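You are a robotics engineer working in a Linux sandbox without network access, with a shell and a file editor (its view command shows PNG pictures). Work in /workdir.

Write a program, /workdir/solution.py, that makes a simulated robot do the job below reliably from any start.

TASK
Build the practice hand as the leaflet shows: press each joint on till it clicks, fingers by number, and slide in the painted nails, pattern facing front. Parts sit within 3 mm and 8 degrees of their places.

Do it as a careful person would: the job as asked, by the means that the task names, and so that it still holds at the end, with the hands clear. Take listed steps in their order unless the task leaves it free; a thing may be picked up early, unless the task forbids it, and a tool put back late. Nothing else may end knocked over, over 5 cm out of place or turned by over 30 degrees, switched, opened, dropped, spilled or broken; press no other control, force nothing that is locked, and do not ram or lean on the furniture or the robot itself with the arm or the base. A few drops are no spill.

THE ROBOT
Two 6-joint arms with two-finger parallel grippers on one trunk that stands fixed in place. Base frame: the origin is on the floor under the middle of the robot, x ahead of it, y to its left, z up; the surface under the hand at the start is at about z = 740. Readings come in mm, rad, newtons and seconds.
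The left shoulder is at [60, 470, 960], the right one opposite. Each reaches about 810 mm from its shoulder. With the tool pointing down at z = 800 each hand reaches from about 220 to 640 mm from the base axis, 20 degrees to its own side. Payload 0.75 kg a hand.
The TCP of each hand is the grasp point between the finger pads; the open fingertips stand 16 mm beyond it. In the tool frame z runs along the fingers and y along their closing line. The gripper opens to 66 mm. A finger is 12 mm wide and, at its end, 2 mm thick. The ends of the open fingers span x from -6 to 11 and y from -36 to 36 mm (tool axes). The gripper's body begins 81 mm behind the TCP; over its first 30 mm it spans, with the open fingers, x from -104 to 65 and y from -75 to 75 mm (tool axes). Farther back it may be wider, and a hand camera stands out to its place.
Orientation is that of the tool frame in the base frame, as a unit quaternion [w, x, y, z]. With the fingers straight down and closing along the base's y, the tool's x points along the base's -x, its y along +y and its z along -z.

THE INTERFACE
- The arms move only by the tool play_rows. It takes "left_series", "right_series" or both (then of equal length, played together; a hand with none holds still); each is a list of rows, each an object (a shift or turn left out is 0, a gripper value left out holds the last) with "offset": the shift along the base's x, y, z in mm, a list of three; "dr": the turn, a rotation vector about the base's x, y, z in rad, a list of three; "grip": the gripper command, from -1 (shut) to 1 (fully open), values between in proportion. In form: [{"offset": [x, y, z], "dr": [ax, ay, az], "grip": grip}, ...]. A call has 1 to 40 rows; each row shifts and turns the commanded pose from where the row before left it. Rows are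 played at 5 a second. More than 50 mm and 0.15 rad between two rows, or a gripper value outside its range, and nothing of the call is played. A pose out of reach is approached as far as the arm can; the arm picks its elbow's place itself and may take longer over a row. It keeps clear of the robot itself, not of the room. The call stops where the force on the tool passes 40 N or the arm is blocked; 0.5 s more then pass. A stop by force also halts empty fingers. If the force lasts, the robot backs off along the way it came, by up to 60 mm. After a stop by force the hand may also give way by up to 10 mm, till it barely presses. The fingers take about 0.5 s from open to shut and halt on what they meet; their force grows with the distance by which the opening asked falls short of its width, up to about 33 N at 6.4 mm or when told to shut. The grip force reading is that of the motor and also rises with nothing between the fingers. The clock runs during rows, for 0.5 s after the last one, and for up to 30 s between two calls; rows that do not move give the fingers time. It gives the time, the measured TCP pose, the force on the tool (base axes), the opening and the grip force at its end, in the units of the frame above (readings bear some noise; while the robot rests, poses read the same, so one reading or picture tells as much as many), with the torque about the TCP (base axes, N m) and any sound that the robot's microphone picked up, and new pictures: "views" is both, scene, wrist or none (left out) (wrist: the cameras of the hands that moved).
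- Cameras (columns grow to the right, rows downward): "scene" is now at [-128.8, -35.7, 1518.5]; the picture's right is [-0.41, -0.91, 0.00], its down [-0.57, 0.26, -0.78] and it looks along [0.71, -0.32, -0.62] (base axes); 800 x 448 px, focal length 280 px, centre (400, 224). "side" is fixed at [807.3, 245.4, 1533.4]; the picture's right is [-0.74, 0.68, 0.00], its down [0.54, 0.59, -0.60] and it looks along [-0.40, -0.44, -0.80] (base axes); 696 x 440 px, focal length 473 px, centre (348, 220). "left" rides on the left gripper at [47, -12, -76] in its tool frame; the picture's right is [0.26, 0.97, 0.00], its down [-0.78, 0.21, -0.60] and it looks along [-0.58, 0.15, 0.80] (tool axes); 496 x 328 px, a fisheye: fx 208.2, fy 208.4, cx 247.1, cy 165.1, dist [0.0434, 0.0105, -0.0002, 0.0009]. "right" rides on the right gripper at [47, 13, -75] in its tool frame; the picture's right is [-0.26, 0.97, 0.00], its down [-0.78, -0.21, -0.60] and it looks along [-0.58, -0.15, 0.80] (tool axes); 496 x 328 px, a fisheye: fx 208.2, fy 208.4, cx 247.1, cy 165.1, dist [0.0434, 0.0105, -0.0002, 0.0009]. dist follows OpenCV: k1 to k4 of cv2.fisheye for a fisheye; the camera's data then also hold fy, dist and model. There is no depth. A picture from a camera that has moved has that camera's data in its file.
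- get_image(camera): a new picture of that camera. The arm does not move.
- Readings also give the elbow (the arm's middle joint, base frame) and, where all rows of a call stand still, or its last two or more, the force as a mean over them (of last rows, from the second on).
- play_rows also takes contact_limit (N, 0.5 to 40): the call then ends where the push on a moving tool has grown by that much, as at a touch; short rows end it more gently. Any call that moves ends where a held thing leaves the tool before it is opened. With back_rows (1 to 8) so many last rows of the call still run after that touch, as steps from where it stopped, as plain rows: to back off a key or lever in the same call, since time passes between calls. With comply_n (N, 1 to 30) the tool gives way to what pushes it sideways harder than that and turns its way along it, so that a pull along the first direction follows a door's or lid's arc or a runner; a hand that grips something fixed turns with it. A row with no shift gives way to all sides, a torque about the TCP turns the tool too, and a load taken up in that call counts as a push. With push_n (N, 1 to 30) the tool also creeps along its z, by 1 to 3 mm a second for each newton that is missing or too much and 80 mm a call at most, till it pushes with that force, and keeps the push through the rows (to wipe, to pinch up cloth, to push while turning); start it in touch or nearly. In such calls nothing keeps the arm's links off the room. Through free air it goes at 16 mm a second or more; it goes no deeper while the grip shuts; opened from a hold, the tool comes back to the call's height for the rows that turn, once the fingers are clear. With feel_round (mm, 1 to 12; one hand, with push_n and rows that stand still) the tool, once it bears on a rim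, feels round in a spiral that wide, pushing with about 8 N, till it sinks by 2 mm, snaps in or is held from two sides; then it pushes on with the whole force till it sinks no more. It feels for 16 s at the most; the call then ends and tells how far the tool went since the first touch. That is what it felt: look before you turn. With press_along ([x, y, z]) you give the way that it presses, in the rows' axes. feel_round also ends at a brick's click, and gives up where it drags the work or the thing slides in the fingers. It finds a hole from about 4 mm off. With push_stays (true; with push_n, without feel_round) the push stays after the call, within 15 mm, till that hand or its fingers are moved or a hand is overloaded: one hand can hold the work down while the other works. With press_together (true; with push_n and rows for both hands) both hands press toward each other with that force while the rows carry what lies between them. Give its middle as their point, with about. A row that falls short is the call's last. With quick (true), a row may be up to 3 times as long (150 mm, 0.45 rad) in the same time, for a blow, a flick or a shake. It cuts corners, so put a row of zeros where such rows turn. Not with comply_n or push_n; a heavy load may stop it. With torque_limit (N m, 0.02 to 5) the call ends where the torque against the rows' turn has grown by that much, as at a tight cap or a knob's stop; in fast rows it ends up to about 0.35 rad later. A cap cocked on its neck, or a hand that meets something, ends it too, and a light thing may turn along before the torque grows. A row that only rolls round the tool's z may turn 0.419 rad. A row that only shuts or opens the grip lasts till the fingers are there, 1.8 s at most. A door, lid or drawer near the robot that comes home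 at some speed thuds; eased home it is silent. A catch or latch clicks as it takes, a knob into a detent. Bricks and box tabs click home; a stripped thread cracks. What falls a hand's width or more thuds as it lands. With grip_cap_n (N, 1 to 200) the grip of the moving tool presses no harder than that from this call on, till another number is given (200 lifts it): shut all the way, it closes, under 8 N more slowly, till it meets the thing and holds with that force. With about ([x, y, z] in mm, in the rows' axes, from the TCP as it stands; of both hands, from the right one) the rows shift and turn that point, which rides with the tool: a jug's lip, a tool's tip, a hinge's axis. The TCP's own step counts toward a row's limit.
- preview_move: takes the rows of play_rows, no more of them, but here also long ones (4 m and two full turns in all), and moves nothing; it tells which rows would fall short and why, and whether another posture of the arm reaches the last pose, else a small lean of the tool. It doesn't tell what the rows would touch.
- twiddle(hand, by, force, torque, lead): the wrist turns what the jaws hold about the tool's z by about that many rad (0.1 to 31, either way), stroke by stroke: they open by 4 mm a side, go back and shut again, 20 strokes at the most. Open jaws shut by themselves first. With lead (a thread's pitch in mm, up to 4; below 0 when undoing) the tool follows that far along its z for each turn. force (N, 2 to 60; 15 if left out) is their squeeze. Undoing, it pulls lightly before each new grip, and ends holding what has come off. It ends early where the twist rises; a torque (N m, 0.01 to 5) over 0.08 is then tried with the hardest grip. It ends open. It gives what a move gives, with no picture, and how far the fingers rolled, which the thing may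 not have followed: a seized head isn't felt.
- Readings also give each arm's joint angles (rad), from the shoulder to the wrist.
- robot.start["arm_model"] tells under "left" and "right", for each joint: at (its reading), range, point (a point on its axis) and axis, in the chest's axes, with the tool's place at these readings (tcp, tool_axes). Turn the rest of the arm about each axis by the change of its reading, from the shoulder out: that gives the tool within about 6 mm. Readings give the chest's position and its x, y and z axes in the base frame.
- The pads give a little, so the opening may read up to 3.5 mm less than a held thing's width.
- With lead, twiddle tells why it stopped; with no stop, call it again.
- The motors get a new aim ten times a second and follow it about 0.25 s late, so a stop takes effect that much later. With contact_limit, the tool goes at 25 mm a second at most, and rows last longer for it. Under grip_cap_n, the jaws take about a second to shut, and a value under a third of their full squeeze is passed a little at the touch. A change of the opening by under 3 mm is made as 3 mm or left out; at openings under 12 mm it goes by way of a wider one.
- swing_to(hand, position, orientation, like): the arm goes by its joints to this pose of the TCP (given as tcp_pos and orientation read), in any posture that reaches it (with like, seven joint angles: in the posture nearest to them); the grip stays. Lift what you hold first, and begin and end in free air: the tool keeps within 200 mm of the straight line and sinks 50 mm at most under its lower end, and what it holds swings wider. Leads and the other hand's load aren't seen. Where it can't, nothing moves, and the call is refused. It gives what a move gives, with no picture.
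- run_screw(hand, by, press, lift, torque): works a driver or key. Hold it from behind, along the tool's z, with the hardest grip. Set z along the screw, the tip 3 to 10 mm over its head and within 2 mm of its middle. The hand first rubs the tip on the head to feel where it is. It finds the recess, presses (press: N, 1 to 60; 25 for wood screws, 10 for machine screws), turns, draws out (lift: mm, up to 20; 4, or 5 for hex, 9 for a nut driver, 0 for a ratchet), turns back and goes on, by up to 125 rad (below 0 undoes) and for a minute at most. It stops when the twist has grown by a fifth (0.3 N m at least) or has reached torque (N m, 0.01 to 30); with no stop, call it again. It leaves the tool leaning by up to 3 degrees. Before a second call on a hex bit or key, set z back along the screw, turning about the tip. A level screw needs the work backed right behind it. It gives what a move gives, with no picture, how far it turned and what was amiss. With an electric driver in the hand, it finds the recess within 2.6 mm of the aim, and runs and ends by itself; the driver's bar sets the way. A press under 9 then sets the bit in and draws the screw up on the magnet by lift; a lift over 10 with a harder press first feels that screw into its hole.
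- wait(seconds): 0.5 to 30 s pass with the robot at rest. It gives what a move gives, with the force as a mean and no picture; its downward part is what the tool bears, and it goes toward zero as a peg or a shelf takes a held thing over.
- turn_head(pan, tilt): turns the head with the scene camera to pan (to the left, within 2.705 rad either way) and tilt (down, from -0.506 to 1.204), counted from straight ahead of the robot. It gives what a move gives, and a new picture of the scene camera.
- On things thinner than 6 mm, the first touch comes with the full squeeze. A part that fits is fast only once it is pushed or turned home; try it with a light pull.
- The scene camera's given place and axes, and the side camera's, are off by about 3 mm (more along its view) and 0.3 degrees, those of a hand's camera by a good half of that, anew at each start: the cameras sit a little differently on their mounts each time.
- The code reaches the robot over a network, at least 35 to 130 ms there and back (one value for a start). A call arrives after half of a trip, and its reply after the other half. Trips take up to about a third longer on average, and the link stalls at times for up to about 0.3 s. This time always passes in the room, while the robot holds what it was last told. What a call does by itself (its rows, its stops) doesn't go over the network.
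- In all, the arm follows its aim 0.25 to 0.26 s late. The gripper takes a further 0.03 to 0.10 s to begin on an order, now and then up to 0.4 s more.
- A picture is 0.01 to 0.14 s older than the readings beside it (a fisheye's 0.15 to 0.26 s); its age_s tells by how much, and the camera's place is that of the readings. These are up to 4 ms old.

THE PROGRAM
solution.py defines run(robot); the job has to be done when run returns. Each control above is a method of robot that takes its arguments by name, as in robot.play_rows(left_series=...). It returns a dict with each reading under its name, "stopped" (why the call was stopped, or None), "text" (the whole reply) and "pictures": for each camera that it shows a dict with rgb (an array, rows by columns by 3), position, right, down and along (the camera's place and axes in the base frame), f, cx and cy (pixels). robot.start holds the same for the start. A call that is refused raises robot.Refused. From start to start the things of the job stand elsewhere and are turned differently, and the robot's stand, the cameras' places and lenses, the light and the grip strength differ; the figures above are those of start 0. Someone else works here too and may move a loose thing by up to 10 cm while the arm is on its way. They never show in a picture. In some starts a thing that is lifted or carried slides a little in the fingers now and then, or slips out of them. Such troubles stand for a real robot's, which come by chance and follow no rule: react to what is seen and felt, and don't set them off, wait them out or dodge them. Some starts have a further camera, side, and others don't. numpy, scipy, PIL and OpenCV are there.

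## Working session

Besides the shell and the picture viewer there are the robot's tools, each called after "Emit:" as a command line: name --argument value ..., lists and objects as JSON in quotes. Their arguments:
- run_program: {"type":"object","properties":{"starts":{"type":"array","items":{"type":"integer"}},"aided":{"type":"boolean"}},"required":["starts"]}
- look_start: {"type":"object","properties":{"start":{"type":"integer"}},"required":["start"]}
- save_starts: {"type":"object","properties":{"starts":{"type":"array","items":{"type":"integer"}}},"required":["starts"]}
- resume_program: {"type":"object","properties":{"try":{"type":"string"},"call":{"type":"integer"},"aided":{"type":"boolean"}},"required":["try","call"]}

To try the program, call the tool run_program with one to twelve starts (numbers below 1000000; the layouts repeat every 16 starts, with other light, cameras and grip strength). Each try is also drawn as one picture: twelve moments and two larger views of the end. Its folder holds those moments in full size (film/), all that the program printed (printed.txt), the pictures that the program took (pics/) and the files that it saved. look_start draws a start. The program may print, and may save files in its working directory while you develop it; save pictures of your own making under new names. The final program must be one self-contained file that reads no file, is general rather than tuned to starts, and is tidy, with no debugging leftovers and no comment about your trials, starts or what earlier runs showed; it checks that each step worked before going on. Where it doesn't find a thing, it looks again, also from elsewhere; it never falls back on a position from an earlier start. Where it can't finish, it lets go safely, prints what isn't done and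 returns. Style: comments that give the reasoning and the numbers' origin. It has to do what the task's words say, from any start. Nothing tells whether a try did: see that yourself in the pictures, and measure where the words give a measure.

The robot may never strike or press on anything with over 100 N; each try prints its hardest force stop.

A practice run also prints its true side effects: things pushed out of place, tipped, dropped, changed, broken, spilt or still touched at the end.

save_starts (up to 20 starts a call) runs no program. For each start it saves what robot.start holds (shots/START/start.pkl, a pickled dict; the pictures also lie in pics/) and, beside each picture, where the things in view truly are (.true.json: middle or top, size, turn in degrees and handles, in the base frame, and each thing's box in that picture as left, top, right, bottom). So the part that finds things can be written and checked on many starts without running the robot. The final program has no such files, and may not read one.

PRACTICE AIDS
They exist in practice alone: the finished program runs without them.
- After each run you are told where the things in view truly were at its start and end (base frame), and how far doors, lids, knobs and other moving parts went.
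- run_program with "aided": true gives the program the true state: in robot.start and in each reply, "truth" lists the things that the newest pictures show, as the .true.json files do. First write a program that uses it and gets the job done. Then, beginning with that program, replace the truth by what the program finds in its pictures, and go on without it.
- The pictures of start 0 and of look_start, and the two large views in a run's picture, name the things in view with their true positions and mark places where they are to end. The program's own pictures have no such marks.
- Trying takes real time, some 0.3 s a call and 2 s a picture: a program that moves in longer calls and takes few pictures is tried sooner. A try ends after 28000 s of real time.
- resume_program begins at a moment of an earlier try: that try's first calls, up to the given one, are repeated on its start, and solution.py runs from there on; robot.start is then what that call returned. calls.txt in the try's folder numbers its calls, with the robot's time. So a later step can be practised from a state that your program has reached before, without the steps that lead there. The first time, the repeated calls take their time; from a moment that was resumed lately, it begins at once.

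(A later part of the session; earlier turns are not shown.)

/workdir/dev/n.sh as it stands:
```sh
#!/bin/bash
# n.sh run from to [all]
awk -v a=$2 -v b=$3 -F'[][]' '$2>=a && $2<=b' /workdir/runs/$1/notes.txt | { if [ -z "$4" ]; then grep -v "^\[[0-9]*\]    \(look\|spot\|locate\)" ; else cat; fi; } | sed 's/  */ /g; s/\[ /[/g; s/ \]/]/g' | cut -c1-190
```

```bash
cd /workdir; dev/n.sh 058_start45 0 1500 | grep -v '^\[[0-9]*\] \(to\|bear\|seat\|miss\|watch\|in hand\|check\|reached\|gripped\|TEXT ..heard\) ' | cut -c1-150 | sed -n '18,400p'
```

```text
[116] again [-0.2 0.7 -20.2 -0.4 -0.4 2.7]
[123] on cuff [0.4 -0. 0. -0.3 0.3 0.]
[126] ===== palm t=282
[126] palm [584.5 125.5 790.2] left 3.0 az-89 t45 [-0.4 0. 73.3]
[142] put [0.5 -1.3 -0.5 -0.2 -0.3 0.1] [0.9 -1.4 1.5] at [390. -60. 782.6] az-89 t45
[144] palm [390. -60. 782.6] right 0.4 az89 t45 [0.4 -0. 73.3]
[183] TEXT ['heard: snap'] None
[184] on palm [-0.8 -0.9 0.2 1.3 1.4 0.6] click
[187] ===== finger 1 t=395
[187] finger 1 [375.3 -262.7 749.8] right 5.3 az-37 t3 [0. 11. 17.5]
[190] replan 0.0 inf [-0.2 -3.7 -1.1 20.3 -7.3 1.3]
[190] finger 1 [376.5 -262.6 749.4] right 6.2 az-159 t0 [-4.7 12.3 14.4] makeshift
[204] put [0.2 -0.7 -0. -0.1 -0.2 -0.6] [0.1 -1.2 5.2] at [335. -60. 748.9] az141 t5 lying
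[206] finger 1 [335. -60. 748.9] left 2.8 az-104 t45 [-2.7 9.9 25.3]
[211] replan 0.0 inf [3.2 1.9 -0.3 4.5 11.7 -0.3]
[211] finger 1 [336.1 -57.3 748.6] left 2.8 az-102 t37H [0. 6.5 23.5]
[213] replan 0.0 3.1 [-0.6 -0.9 -0.5 -1.7 -3.5 -0.7]
[213] finger 1 [335.8 -58.4 748.2] left 5.8 az-99 t45Hs [0. 5.3 24.3]
[215] replan 3.1 inf [0.1 0.2 -0.4 -1.4 -3.2 -1.]
[215] finger 1 [336. -58.2 747.9] left 5.8 az-113 t38H [-1.7 6.3 29.5]
[217] replan 3.1 inf [-0.1 -0.3 -0.7 0.3 3.8 1.5]
[217] TROUBLE the finger 1 looks different from every side
[219] ===== finger 1 t=474
[219] finger 1 [335.9 -58.6 747.5] right 6.2 az47 t0 [-1.4 13. 14.9] makeshift
[234] put [0.1 0.9 0.3 -0. -0.1 0.2] [0.1 1.6 1.9] at [390. -60. 748.9] az153 t3 lying
[236] finger 1 [390. -60. 748.9] left 2.6 az-90 t38H [0. 6.5 29.5]
[239] replan 0.0 inf [-6.9 3.4 -5.8 -1. -78.6 0.4]
[239] finger 1 [389.5 -56.7 748.6] left 3.8 az-85 t39H [-6.3 1.7 23.5]
[243] replan 1.2 inf [1.3 -0.1 -1. -2.1 12.4 -0.3]
[243] finger 1 [389.4 -57. 748.] right 6.2 az12 t0 [-12. 5.3 14.4] makeshift
[258] put [0.3 0. -0.7 0.5 -0.5 -0.1] [4.4 3.2 7.2] at [390. -60. 748.9] az178 t7s lying
[260] finger 1 [390. -60. 748.9] left 2.6 az-89 t38H [-5.6 3.3 29.5]
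[264] replan 0.0 inf [-2.1 1.2 -0.8 -1. -17.9 -1.3]
[264] finger 1 [389.5 -58.9 748.6] left 2.7 az-87 t39H [-6.3 1.7 23.5]
[266] replan 0.1 3.1 [0.6 -0.1 -0.5 -0.8 7.2 -0.3]
[266] finger 1 [389.2 -59.1 748.4] left 5.7 az-95 t47 [-9.9 2.7 25.3]
[268] replan 3.1 inf [0.5 2.1 -0.4 0.1 2.6 0.4]
[268] finger 1 [389.3 -57. 748.] right 6.2 az165 t0 [-12.2 4.9 14.7] makeshift
[283] put [-0.4 -0.5 -0.8 -0.6 0.6 -0.2] [-5.1 -6.3 1.7] at [390. -60. 748.9] az-175 t8s lying
[285] finger 1 [390. -60. 748.9] left 2.8 az-89 t38H [-5.6 3.3 29.5]
[289] replan 0.0 inf [-0.1 0. -0.3 -0.3 -12.9 0.1]
[289] finger 1 [391.4 -60. 748.8] left 2.8 az-92 t38H [-6.3 1.7 29.5]
[291] replan 0.0 inf [1.2 0.1 -1. -1.4 10.9 0.2]
[291] finger 1 [391.5 -60.1 748.4] left 2.8 az-87 t40H [-5.6 3.3 23.5]
[293] replan 0.1 6.8 [-0.9 -0.1 -0.4 -0.7 -5.6 -0.2]
[293] finger 1 [391.2 -60.2 748.1] right 6.2 az10 t0 [-12.1 5. 14.6] makeshift
[308] put [-0.5 -0.3 -0.1 -0.3 0.5 0.7] [-4.5 -5.9 4.8] at [335. -60. 748.9] az161 t10s lying
[310] finger 1 [335. -60. 748.9] left 2.8 az-105 t45 [-5.1 8.9 25.3]
[313] replan 0.0 inf [-0.1 2.1 -1.1 7.2 26.3 2.5]
[313] finger 1 [330.8 -56.9 748.8] left 2.8 az-99 t37H [0. 6.5 23.5]
[315] replan 0.0 6.4 [-1. -0.5 -0.5 -1.7 -5.4 -0.1]
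[315] finger 1 [330.4 -57.6 748.4] left 5.9 az-109 t45Hs [-1.4 5.1 30.3]
[332] put [0.2 -0. -0.8 -0.3 -0.1 0.4] [0.3 0.8 2.5] at [390. 25. 753.9] az-107 t45
[334] ===== finger 1 t=684
[334] finger 1 [390. 25. 753.9] left 0.3 az-15 t45 [-1. -0.3 20.]
[367] TEXT ['heard: snap'] None
[368] on finger 1 [0.3 -0.1 0.9 0.2 0.1 1.] click
[371] ===== finger 2 t=804
[371] finger 2 [471.7 -156.8 769.8] right 1.3 az1 t60 [-0. -2.6 27.5]
[409] TEXT ['heard: snap'] None
[410] on finger 2 [-0.3 -0.4 0.4 0.6 1. -0.8] click
[413] ===== finger 3 t=876
[413] finger 3 [472. -317.3 774.4] right 1.3 az58 t37 [3.3 -1.9 32.9]
[452] TEXT ['heard: snap'] None
[453] on finger 3 [0.5 -0.4 1.4 1.3 1.5 -0.1] click
[456] ===== finger 4 t=953
[456] finger 4 [471.8 -197. 771.9] right 0.3 az89 t45 [1.1 -0. 20.]
[497] TEXT ['heard: snap'] None
[498] on finger 4 [-0. -0.1 0.7 -1.1 0. -0.5] click
[501] ===== finger 5 t=1031
[501] finger 5 [471.8 -237. 765.4] right 0.1 az74 t30 [-0.5 0.1 20.1]
[541] TEXT ['heard: snap'] None
[542] on finger 5 [-0.4 -1.2 0.6 1.9 1.8 1.9] click
[545] ===== tip 1 t=1105
[545] tip [575. -191.4 757.] right 7.3 az14 t10 [-0.4 13.4 17.2] makeshift
[560] put [1.2 -0.5 -0.1 -0.2 -0.2 0.1] [-3. -6.9 2.1] at [335. 25. 748.8] az20 t12 lying
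[562] tip [335. 25. 748.8] right 3.4 az105 t53 [0. 9.4 26.7]
[576] put [1.7 0.9 4.3 1.1 -0.7 0.1] [-5. -6.1 1.8] at [335. 25. 757.6] az134 t38H
[578] tip [335. 25. 757.6] left 0.8 az-135 t52 [-1.8 0. 19.8]
[609] held up [-0.5 -0.1 31.6] [0.1 -0.5 -0. 0.9 1.6 -1.8]
[611] REFUSED 3.0
[617] put [0.5 -0.4 0.3 -0.5 0. 1.] [0.7 0.7 3.3] at [390. -60. 757.6] az-91 t52
[619] ===== tip 1 t=1244
[619] tip [571.9 -324.7 756.7] right 5.2 az-9 t44H [0. 5.3 30.3]
[624] replan 1.7 6.4 [0.5 0.4 -0.1 -7.3 0.5 0.4]
[624] tip [572.4 -324.9 756.7] right 6.5 az55 t0 [2.5 12.8 10.7] makeshift
[640] put [-1. 0.5 -0.5 -0.2 0.1 -0.3] [2.9 6.5 4.2] at [335. 25. 748.8] az141 t3 lying
[642] tip [335. 25. 748.8] left 3.9 az-89 t53 [4.7 8.2 26.7]
[645] replan 0.3 inf [-5.5 1.8 -1.3 0.1 -28.7 0.]
[645] tip [334. 26.8 748.6] left 3.3 az-90 t53 [0. 9.4 26.7]
[662] put [0.5 -0.5 1.7 -0.4 0.6 0.5] [6.1 -3.4 8.4] at [390. 195. 757.6] az178 t38H
[664] tip [390. 195. 757.6] left 0.7 az-90 t52 [-1.8 0. 19.8]
[703] held up [0.4 -0.1 13.9] [0.1 0.4 0. 1.1 2.1 -1.8]
[705] REFUSED 5.0
[711] put [0.2 -0.6 -0.2 -0. 0.2 0.3] [-2.6 2.8 3.5] at [390. 25. 757.6] az-91 t52
[713] ===== tip 1 t=1440
[713] tip [579.7 46.3 757.] left 7.2 az-61 t40 [2. 12.6 32.6] makeshift
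[725] TEXT ['stopped in row 6 (left hand): the held thing left the tool; the commanded pose is now the measured one'] stopped in row 6 (left hand): th
[725] TROUBLE the left hand was stopped: stopped in row 6 (left hand): the held thing left the tool; the commanded pose is now the measured one
[727] ===== tip 1 t=1479
[735] found tip [550.5 87.9 758.] lying
[735] tip [733.5 -286.5 750.2] right 7.6 az-1 t40 [-2.3 11.9 8.2] makeshift
[753] put [1.4 1.5 2.1 0.9 -0.7 -0.] [-3.2 -6.1 5.3] at [335. 25. 748.8] az96 t45s lying
[755] tip [335. 25. 748.8] left 3.2 az-90 t53 [0. 9.4 20.7]
[774] put [0.6 1. 0.5 0.7 0.6 -0.3] [-3.4 5. 5.8] at [335. 195. 757.6] az134 t37H
[776] tip [335. 195. 757.6] left 0.7 az-135 t52 [-1.8 0. 19.8]
[808] held up [-0.1 0. 27.2] [-0. -0.2 -0. 2. 2.1 -0.5]
[810] REFUSED 4.0
[816] put [0. -0.2 -0.2 -0.5 -0.2 0.7] [1.3 0. 2.9] at [335. 25. 757.6] az-92 t52
[818] ===== tip 1 t=1652
[818] tip [550.5 87.9 758.] left 3.3 az-65 t53 [0. 9.4 26.7]
[833] put [1.8 -1.3 1. -0.1 -0.4 0.1] [2.8 -4. 6.4] at [335. 195. 757.6] az136 t35H
[835] tip [335. 195. 757.6] left 0.6 az-135 t52 [-1.8 0. 19.8]
[877] held up [0.2 -0.1 7.1] [0.1 0.2 0. 2.3 1.3 -1.6]
[884] TEXT ['heard: snap'] None
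[885] on tip 1 [0.8 0.3 0.1 1.3 -1.9 0.7] click
[888] ===== tip 5 t=1785
[888] tip [390. 25. 757.6] right 0.3 az89 t37 [0.2 -0. 20.1]
[931] TEXT ['heard: snap'] None
[932] on tip 5 [0.5 0.7 0.6 1.7 0.7 2.7] click
[935] ===== tip 2 t=1866
[935] tip [535.2 -196.7 765.8] right 2.1 az0 t52 [-0. -6.5 29.5]
[975] TEXT ['heard: snap'] None
[976] on tip 2 [-1.2 -1.7 1.2 0.6 0.9 2.] click
[979] ===== tip 4 t=1943
[979] tip [335. 25. 757.6] right 1.0 az89 t45 [1.1 -0. 20.]
[1018] TEXT ['heard: snap'] None
[1019] on tip 4 [-0.3 -0.1 -0.8 1.3 1.1 -0.1] click
[1022] ===== tip 3 t=2019
[1022] tip [390. -60. 757.6] right 0.7 az89 t52 [1.8 -0. 19.8]
[1056] TEXT ['heard: snap'] None
[1057] on tip 3 [0.6 -1. 0.5 -0.1 -0.7 -1.4] click
[1060] ===== nail 1 t=2085
[1060] nail 1 [601.9 -236.7 769.] right 7.4 az90 t52 [5.7 -0. 40.9]
[1096] on nail 2 [0.9 -0.3 -0.4 -0.5 1.2 -0.6] meanwhile
[1099] nail 1 [533.8 -7.8 950.] left 0.8 az-90 t60 [-6.9 0. 40.]
[1132] on nail 1 [-1.3 -0.8 0.9 -0.4 0.7 -0.4]
[1136] confirm nail 1 0.0 [0. 0. 0. 0. 0. 0.]
[1136] TROUBLE the nail 1 has not stayed in
[1138] ===== nail 1 t=2216
[1153] found nail 1 [532.2 27. 901.5]
[1153] nail 1 [532.2 27. 901.5] left 0.6 az-90 t52 [-5.7 0. 40.9]
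[1189] on nail 1 [-1.3 -0.5 0. 0.9 -1.5 -0.8]
[1193] confirm nail 1 0.0 [0. 0. 0. 0. 0. 0.]
[1193] TROUBLE the nail 1 has not stayed in
[1195] ===== nail 1 t=2324
[1210] found nail 1 [532.7 26.9 901.5]
[1210] nail 1 [532.7 26.9 901.5] left 0.6 az-90 t52 [-5.7 0. 40.9]
[1247] on nail 1 [-0.6 -0.5 -1.8 -0.6 -0.5 0.8]
[1251] confirm nail 1 1.0 [-0.1 0.4 -0.7 -0.1 -0.5 -0.4]
[1251] ===== nail 2 t=2429
[1251] nail 2 [602. -316.7 769.] right 6.2 az90 t15 [-0.8 0. 42.6]
[1286] on nail [0. 0.9 2.5 1.1 -0.3 0.5] meanwhile
[1289] nail 2 [601.9 -236.7 769.] right 2.8 az90 t52 [5.7 -0. 40.9]
[1326] on nail 2 [0.6 -0.1 -1.2 0.1 1.7 1.2]
[1330] confirm nail 2 1.0 [0.2 -0.6 -0.5 -0.6 0.9 -0.5]
[1330] ===== nail 4 t=2565
[1330] nail 4 [601.7 -156.7 769.] right 1.0 az90 t45 [4.6 -0. 41.5]
[1365] on nail 4 [0.5 0.1 0.5 0.8 0.3 -0.2]
[1369] confirm nail 4 1.0 [-0.3 -0.1 -0.9 -1.3 -1.1 -1.]
[1369] ===== nail 3 t=2630
[1369] nail 3 [601.8 -196.7 769.] right 1.2 az90 t52 [5.7 -0. 40.9]
[1400] on nail 3 [0.9 -0.5 0.7 -0.1 -0.1 -3.]
[1404] confirm nail 3 1.0 [0.2 -0.1 -0.7 0. 0.4 -0.8]
[1404] ===== nail 5 t=2689
[1404] nail 5 [602. -276.7 769.] right 3.6 az90 t15 [-0.8 0. 42.6]
[1435] on nail [0.8 0.1 1. 0.8 -0.1 0.1] meanwhile
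[1438] nail 5 [601.9 -236.7 769.] right 0.7 az90 t45 [4.6 -0. 41.5]
[1474] on nail 5 [-0. -0.4 -0.5 1.3 0.9 -0.1]
[1478] confirm nail 5 1.0 [0.3 0.4 -0.2 -1.8 1.8 0.5]
[1484] confirm nail 1 1.0 [0. 0. -1.2 0.1 -0.2 -0.1]
[1484] confirm nail 2 1.0 [0.2 -0. -0.6 0.2 0.9 0.]
[1484] confirm nail 4 1.0 [0. -0. -0.5 0.4 0.7 -0.]
[1484] confirm nail 3 1.0 [0.2 -0. -0.5 0.1 0.1 -0.]
[1484] confirm nail 5 1.0 [-0. -0. 0.2 0.5 0.7 -0.]
```

```bash
cd /workdir; wc -l src/*.py; cat src/a_math.py src/b_shapes.py
```

```text
   149 src/a_math.py
   228 src/b_shapes.py
   284 src/c_vision.py
   280 src/d_arm.py
   135 src/e_clearance.py
   278 src/f_parts.py
   295 src/g_finding.py
   195 src/h_bench.py
   204 src/i_scout.py
   360 src/j_hands.py
   185 src/k_job.py
  2593 total
import functools
import itertools

import cv2
import numpy as np
from scipy.linalg import block_diag
from scipy.optimize import linear_sum_assignment
from scipy.spatial import KDTree
from scipy.spatial.transform import Rotation

# ---------------------------------------------------------------- poses
# A pose is a 4 x 4 matrix in mm; the helpers also take stacks of them.

X, Y, Z = 0, 1, 2
UP = np.array([0., 0., 1.])
rad = np.radians
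norm = np.linalg.norm


def turn(axis, angle):
    angle = np.asarray(angle, float)
    pose = np.zeros(angle.shape + (4, 4))
    i, j = (axis + 1) % 3, (axis + 2) % 3
    pose[..., 3, 3] = pose[..., axis, axis] = 1
    pose[..., i, i] = pose[..., j, j] = np.cos(angle)
    pose[..., j, i] = np.sin(angle)
    pose[..., i, j] = -np.sin(angle)
    return pose


def shift(x=0., y=0., z=0.):
    place = np.stack(np.broadcast_arrays(x, y, z), -1)
    pose = np.tile(np.eye(4), place.shape[:-1] + (1, 1))
    pose[..., :3, 3] = place
    return pose


def inv(pose):
    back = pose.copy()
    back[..., :3, :3] = np.swapaxes(pose[..., :3, :3], -1, -2)
    back[..., :3, 3:] = -back[..., :3, :3] @ pose[..., :3, 3:]
    return back


def apply(pose, points):
    return np.asarray(points) @ pose[:3, :3].T + pose[:3, 3]


def apply_each(poses, point):
    return poses[:, :3, :3] @ point + poses[:, :3, 3]


def unit(vectors):
    return vectors / (norm(vectors, axis=-1, keepdims=True) + 1e-12)


def twist(six):
    """The pose made of a shift and a rotation vector."""
    pose = shift(*six[:3])
    pose[:3, :3] = Rotation.from_rotvec(six[3:]).as_matrix()
    return pose


def untwist(pose):
    return np.concatenate([pose[..., :3, 3], Rotation.from_matrix(pose[..., :3, :3]).as_rotvec()], -1)


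def step_between(a, b):
    """Shift and turn from pose a to pose b, in the axes that both are given in."""
    return np.r_[b[:3, 3] - a[:3, 3], untwist(b @ inv(a))[3:]]


def stepped(pose, six):
    moved = twist(np.r_[0, 0, 0, six[3:]]) @ pose
    moved[:3, 3] = pose[:3, 3] + six[:3]
    return moved


def leaning(azimuth, tilt, roll=0.):
    """Tool turned from straight down by tilt toward azimuth; at roll 0 its camera is on the low side."""
    return turn(Z, rad(azimuth)) @ turn(Y, np.pi - rad(tilt)) @ turn(Z, rad(roll))


def grid(*axes):
    """All combinations of the given values, one flat array for each axis."""
    return [a.ravel() for a in np.meshgrid(*axes, indexing='ij')]


# ---------------------------------------------------------------- kinematics
# Link lengths and limits are those of robot.start["arm_model"]; the left arm
# is the right one with joints 1, 4 and 6 counted the other way round.

SIDE = {'right': 1, 'left': -1}
UPPER_ARM, FOREARM, HAND, ELBOW_KINK = 305.9, 300.0, 199.6, 0.1957
# Limits for planning: joint 3 stops 0.3 rad short of a straight elbow and joint 5
# 0.3 rad short of a straight wrist, where rows could flip the posture.
LOWEST = np.array([-1.5, -1.5, ELBOW_KINK + 0.3, -2.4, 0.3, -2.85])
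HIGHEST = np.array([2.2, 1.19, 2.8, 2.4, 2.1, 2.85])


def shoulder(hand):
    return np.array([60., -470. * SIDE[hand], 960.])


def links(hand, q):
    """Poses of shoulder, elbow, wrist and tool for joint angles q."""
    q = np.moveaxis(np.asarray(q, float), -1, 0)
    side = SIDE[hand]
    base = shift(*shoulder(hand)) @ turn(Z, side * q[0])
    elbow = base @ turn(Y, q[1] + ELBOW_KINK) @ shift(z=UPPER_ARM)
    wrist = elbow @ turn(Y, q[2] - ELBOW_KINK) @ shift(z=FOREARM) @ turn(Z, side * q[3])
    return base, elbow, wrist, wrist @ turn(Y, q[4]) @ turn(Z, side * q[5]) @ shift(z=HAND)


def forward(hand, q):
    return links(hand, q)[3]


def inverse(hand, pose, longest=UPPER_ARM + FOREARM):
    """Joint angles with the elbow up and the wrist bent; the wrist stops short at longest from the shoulder."""
    side = SIDE[hand]
    wrist = pose[..., :3, 3] - HAND * pose[..., :3, 2] - shoulder(hand)
    span = np.minimum(norm(wrist, axis=-1), longest)
    azimuth = np.arctan2(wrist[..., Y], wrist[..., X])
    pitch = np.arccos(unit(wrist)[..., Z])

    def corner(near, far):
        return np.arccos(np.clip((near ** 2 + span ** 2 - far ** 2) / (2 * near * span), -1, 1))

    upper, lower = pitch - corner(UPPER_ARM, FOREARM), pitch + corner(FOREARM, UPPER_ARM)
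    rest = turn(Y, -lower) @ turn(Z, -azimuth) @ pose
    return np.stack([side * azimuth, upper - ELBOW_KINK, lower - upper + ELBOW_KINK,
                     side * np.arctan2(rest[..., 1, 2], rest[..., 0, 2]),
                     np.arccos(np.clip(rest[..., 2, 2], -1, 1)),
                     side * np.arctan2(rest[..., 2, 1], -rest[..., 2, 0])], -1)


def spare(q):
    """How far (rad) the nearest joint is from its planning limit."""
    return np.minimum(q - LOWEST, HIGHEST - q).min(-1)


def jacobian(hand, q, point=(0, 0, 0)):
    """Shift and turn, in base axes, of a point of the tool for each joint."""
    base, elbow, wrist, tool = links(hand, q)
    side = SIDE[hand]
    axes = np.array([side * UP, base[:3, Y], base[:3, Y], side * wrist[:3, Z], wrist[:3, Y], side * tool[:3, Z]])
    pivots = np.array([m[:3, 3] for m in (base, base, elbow, wrist, wrist, wrist)])
    return np.c_[np.cross(axes, apply(tool, point) - pivots), axes].T


# ---------------------------------------------------------------- shapes

# Typical colours of the surfaces. They only decide which colour difference marks an edge.
PAINT = {'skin': (200, 150, 118), 'white': (205, 203, 200), 'board': (72, 84, 92), 'table': (145, 145, 150),
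         'black': (55, 53, 55), 'steel': (105, 108, 112), 'green': (110, 150, 110), 'hole': (30, 25, 22),
         'robot': (32, 32, 33), 'room': (170, 168, 168), 'grey': (165, 167, 170), 'orange': (190, 80, 45),
         'blue': (75, 135, 185), 'pink': (190, 85, 135), 'purple': (90, 45, 135)}
INK = {name: i for i, name in enumerate(PAINT)}


class Solid:
    """A convex solid lofted through rings of equally many points."""

    def __init__(self, rings, paint, ends=(True, True), drawn=True):
        rings = np.array(rings, float)
        self.rings, self.paint, self.drawn = rings, INK[paint], drawn
        self.points = rings.reshape(-1, 3)
        self.middle = (self.points.min(0) + self.points.max(0)) / 2
        self.radius = norm(self.points - self.middle, axis=1).max()
        ahead = np.roll(rings, -1, 1)
        caps = [np.cross(rings[i] - rings[i].mean(0), ahead[i] - rings[i].mean(0)).sum(0) for i in (0, -1)]
        normals = unit(np.vstack([np.cross(ahead[1:] - rings[:-1], rings[1:] - ahead[:-1]).reshape(-1, 3),
                                  -caps[0], caps[1]]))
        self.normals = normals * np.sign(normals[-1] @ (rings[-1].mean(0) - rings[0].mean(0)))
        self.offsets = (self.points @ self.normals.T).max(0)
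        # An edge is two points and the two faces that meet there. An end that
        # merges into another solid has no rim.
        corner = np.arange(len(self.points)).reshape(rings.shape[:2])
        face = corner[:-1]
        cap = np.full((1, rings.shape[1]), face.size)
        around = np.stack([corner, np.roll(corner, -1, 1), np.vstack([cap, face]), np.vstack([face, cap + 1])], -1)
        along = np.stack([corner[:-1], corner[1:], np.roll(face, 1, 1), face], -1)
        around = around[(0 if ends[0] else 1):(None if ends[1] else -1)]
        self.edges = np.vstack([around.reshape(-1, 4), along.reshape(-1, 4)])

    def outline(self, eye):
        """The edges between a face that looks at the eye and one that looks away."""
        facing = self.normals @ eye > self.offsets
        return self.edges[(facing[self.edges[:, 2]] != facing[self.edges[:, 3]]) & self.drawn, :2]

    def hit(self, eye, rays):
        """How far each ray goes till it enters the solid."""
        depth = np.full(len(rays), np.inf)
        to_middle = self.middle - eye
        ahead = rays @ to_middle
        near = np.nonzero((to_middle @ to_middle - ahead ** 2 < self.radius ** 2) & (ahead > -self.radius))[0]
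        if len(near):
            slope = rays[near] @ self.normals.T
            entering = slope <= -1e-9
            cut = (self.offsets - self.normals @ eye) / np.where(entering, slope, np.maximum(slope, 1e-9))
            first, last = np.where(entering, cut, -np.inf).max(1), np.where(entering, np.inf, cut).min(1)
            depth[near] = np.where((first < last) & (first > 0), first, np.inf)
        return depth

    def distance(self, points):
        """A lower bound of each point's distance; below 0 inside."""
        return (points @ self.normals.T - self.offsets).max(-1)

    def cloud(self, pitch):
        """Points on the surface, about pitch apart."""
        rings = np.concatenate([self.rings[:1].mean(1, keepdims=True) + 0 * self.rings[:1], self.rings,
                                self.rings[-1:].mean(1, keepdims=True) + 0 * self.rings[:1]])
        for _ in range(2):
            rings = np.concatenate([np.linspace(a, b, int(norm(b - a, axis=1).max() / pitch) + 2)
                                    for a, b in zip(rings, rings[1:])])
            rings = np.swapaxes(np.concatenate([rings, rings[:, :1]], 1), 0, 1)
        points = rings.reshape(-1, 3)
        return points[np.unique(np.round(points / pitch), axis=0, return_index=True)[1]]


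class Mark:
    """A patch of another colour on a surface; its corners go anticlockwise, seen from outside."""

    def __init__(self, points, normal, inner, outer, closed=True):
        self.points = np.array(points, float)
        self.normal = np.broadcast_to(np.array(normal, float), self.points.shape)
        self.inner, self.outer = INK[inner], INK[outer]
        corner = np.arange(len(self.points))
        self.edges = np.c_[corner, np.roll(corner, -1)][:None if closed else -1]

    def outline(self, eye):
        return self.edges[((unit(eye - self.points) * self.normal).sum(1) > 0.25)[self.edges[:, 0]]]


class Frame:
    """Something with a pose in its parent's axes and, mostly, shapes."""

    def __init__(self, pose, parent=None, shapes=()):
        self.pose, self.parent, self.shapes = pose, parent, list(shapes)
        self.solids = [shape for shape in self.shapes if isinstance(shape, Solid)]
        self.clouds = {}
        self.home = None    # the pose that it keeps near to, while it is held or fast on its parent

    def cloud(self, pitch):
        """Points on its solids, leaving out those as large as the board."""
        if pitch not in self.clouds:
            self.clouds[pitch] = np.vstack([solid.cloud(pitch) for solid in self.solids if solid.radius < 250])
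        return self.clouds[pitch]

    def world(self):
        return self.pose if self.parent is None else self.parent.world() @ self.pose

    def chain(self):
        return [self] + (self.parent.chain() if self.parent else [])

    def attach(self, parent):
        """Rides with another parent from now on, without moving."""
        pose = self.world()
        self.pose, self.parent = (pose if parent is None else inv(parent.world()) @ pose), parent


def oval(width, depth, z, power=2., x=0., count=24):
    angle = (np.arange(count) + 0.5) * 2 * np.pi / count
    ring = np.c_[np.cos(angle), np.sin(angle)]
    # The corners stand out a little, so that the polygon is as wide as the oval on average.
    ring = np.sign(ring) * np.abs(ring) ** (2 / power) * [width / 2, depth / 2] / np.cos(np.pi / count) ** 0.66
    return np.c_[ring + [x, 0], np.full(count, z)]


def dovetail(front, back, depth, z, x=0., y=0., inset=0.):
    """The keyed cross-section of all pegs and holes: wide side to the front."""
    a, b, d = front / 2 - 1.3 * inset, back / 2 - 0.75 * inset, depth / 2 - inset
    return np.array([[-a, -d, z], [a, -d, z], [b, d, z], [-b, d, z]]) + [x, y, 0]


def oblong(x0, x1, y0, y1, z):
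    return [[x0, y0, z], [x1, y0, z], [x1, y1, z], [x0, y1, z]]


def block(x0, x1, y0, y1, z0, z1, paint, drawn=True):
    return Solid([oblong(x0, x1, y0, y1, z0), oblong(x0, x1, y0, y1, z1)], paint, drawn=drawn)


# The kit. Each part's origin is the middle of its foot, with z up and y to the back.
# The sizes are those of the product, measured in close pictures of its parts.
COLOUR = {1: 'grey', 2: 'orange', 3: 'blue', 4: 'pink', 5: 'purple'}    # of label and nail, from the leaflet
FINGER_LENGTH = {1: 27.8, 2: 43.7, 3: 52.5, 4: 47.7, 5: 34.6}           # without the peg
PALM_SEAT = {1: (-73.2, 0., 52.1), **{n: ((n - 3.5) * 25.5, 0., 85.1) for n in (2, 3, 4, 5)}}
POCKET = shift(0, -4.1, 14)                                             # a nail's seat in its tip
PEG_HEIGHT, BOARD_THICKNESS = 9., 8.
HOLDERS = [(110. + 40 * k, y, 0.) for y in (-68., -5.) for k in range(5)]
RACK_SLOTS = [(110. + 40 * k, 62., 2.) for k in range(5)]


def peg(x, z):
    return Solid([dovetail(9, 5.1, 6.4, z + up, x, 0, inset) for up, inset in ((0, 0), (7.2, 0), (PEG_HEIGHT, 0.9))], 'white')


def board_shapes():
    holders = [Solid([dovetail(7.8, 3.9, 5.1, z, x, y) for z in (2.5, 6.1)], 'white', ends=(False, True))
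               for x, y, _ in HOLDERS]
    holders.append(block(-178.4, -162.4, 40, 50, 0, 10, 'white', drawn=False))    # the palm's
    return [block(-900, 900, -500, 600, -30, -BOARD_THICKNESS, 'table', drawn=False),
            block(-299.1, 299.1, -104.8, 104.3, -BOARD_THICKNESS, 0, 'board'),
            block(93.2, 287, 53.1, 73, 0, 11.6, 'white')] + holders


def stand_shapes():
    return [Solid([oval(d, d, z, count=48) for d, z in ((114.5, 0), (114.5, 15.1), (109.6, 17))], 'black'),
            Solid([dovetail(23.2, 12, 10.5, z, inset=inset) for z, inset in ((17, 0), (58, 0), (60, 1.5))], 'steel')]


def cuff_shapes():
    rings = [oval(57.1 - inset, 41.3 - inset, z, 2.24, count=36) for z, inset in ((0, 1.8), (1.8, 0), (20, 0), (21.7, 1.8))]
    return [Solid(rings, 'green'), Mark(dovetail(25.2, 16.3, 12.5, 21.7), UP, 'hole', 'green')]


def label(x, y, z, radius, n, bend=1e4):
    """The numbered dot on a front that curves back with the radius bend."""
    angle = np.arange(20) * np.pi / 10
    round_by = radius * np.cos(angle) / bend
    points = np.c_[x + bend * np.sin(round_by), y + bend * (1 - np.cos(round_by)), z + radius * np.sin(angle)]
    return Mark(points, np.c_[np.sin(round_by), -np.cos(round_by), 0 * angle], COLOUR[n] if n > 1 else 'white', 'skin')


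def palm_shapes():
    rings = [oval(*ring, count=32) for ring in (
        (54, 36.9, 0, 2), (56.2, 37.3, 11.4, 2), (91, 31.6, 41.3, 3.6), (100.6, 27, 62.4, 4.4),
        (102.6, 25.2, 81.7, 4.4), (99.7, 21.4, 85.1, 4.4))]
    ball = [oval(32.1, 29.4, 21.8, x=-33.9), oval(21.6, 20.5, 38.4, x=-67), oval(20.7, 19.8, 52.1, x=-73.2)]
    return ([Solid(rings[1:], 'skin', ends=(False, True)), Solid(rings[:2], 'skin', ends=(True, False)),
             Solid(ball, 'skin', ends=(False, True)), label(-62.2, -13.6, 38.2, 5.9, 1)]
            + [peg(x, z) for x, _, z in PALM_SEAT.values()]
            + [label(PALM_SEAT[n][0], -13.8, 74.6, 5.9, n) for n in (2, 3, 4, 5)])


def socket():
    return Mark(dovetail(11.3, 7, 7.6, 0)[::-1], -UP, 'hole', 'skin')


def finger_shapes(n):
    length = FINGER_LENGTH[n]
    return [Solid([oval(18.5, 17.8, 0, 2.15), oval(17.7, 16.6, length, 2.15)], 'skin'), peg(0, length), socket(),
            label(0, -9.3, 0.55 * length, 6, n, bend=9.4)]


def tip_shapes():
    def behind_bed(width, depth, y, z):
        """The part of an oval that lies behind the nail bed, which is flat at y = -2."""
        start = -np.arcsin(((2 + y) / (depth / 2)) ** (2.7 / 2))
        angle = np.linspace(start, np.pi - start, 15)
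        ring = np.c_[np.cos(angle), np.sin(angle)]
        return np.c_[np.sign(ring) * np.abs(ring) ** (2 / 2.7) * [width / 2, depth / 2] + [0, y], np.full(15, z)]

    return [Solid([oval(*ring, 2.7) for ring in ((17.2, 16.9, 0), (17.8, 17.5, 11), (18.4, 17.5, 23.4))], 'skin'),
            Solid([behind_bed(*ring) for ring in ((18.4, 17.5, 0, 23.4), (17, 16.4, 0, 29), (13.7, 12.4, 0.3, 33),
                                                  (8.6, 6.9, 0.6, 35.3))], 'skin', ends=(False, True)), socket(),
            Mark(np.roll(oblong(-7.1, 7.1, -6.2, -3.5, 23.4), 1, 0), (0, -0.6, 0.8), 'hole', 'skin', False)]


def nail_shapes(n):
    """A shell that is hollow behind, in three strips; its foot is rounded and its free end tapers."""
    def section(x):
        foot, top = {5.9: (3.9, 21.5), 4.75: (0.7, 38)}.get(abs(x), (0, 38))
        return [[x, 1.6 * (x / 6) ** 2 + y, z] for y, z in ((-0.95, foot), (-0.65, foot), (-0.65, top), (-0.95, top))]

    return [Solid([section(x) for x in strip], COLOUR[n], (strip[0] < -2, strip[2] > 2))
            for strip in ((-5.9, -4.75, -2), (-2, 0, 2), (2, 4.75, 5.9))]


def jaw_shapes(side):
    """A jaw is a pointed wedge; its pad lies at y = 0. The sizes are from its silhouettes."""
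    rings = [oblong(x0, x1, side * inner, side * outer, z) for z, x0, x1, inner, outer in (
        (-81, -28, 29, 5.7, 29), (-52, -28, 29, 4.6, 27), (-15, -15, 17, 3.1, 14), (5, -5.5, 11, 1.2, 5.8),
        (16, 0.5, 7.5, 0.3, 2))]
    return [Solid(rings[:3], 'robot', drawn=False), Solid(rings[2:], 'robot', drawn=False)]
```

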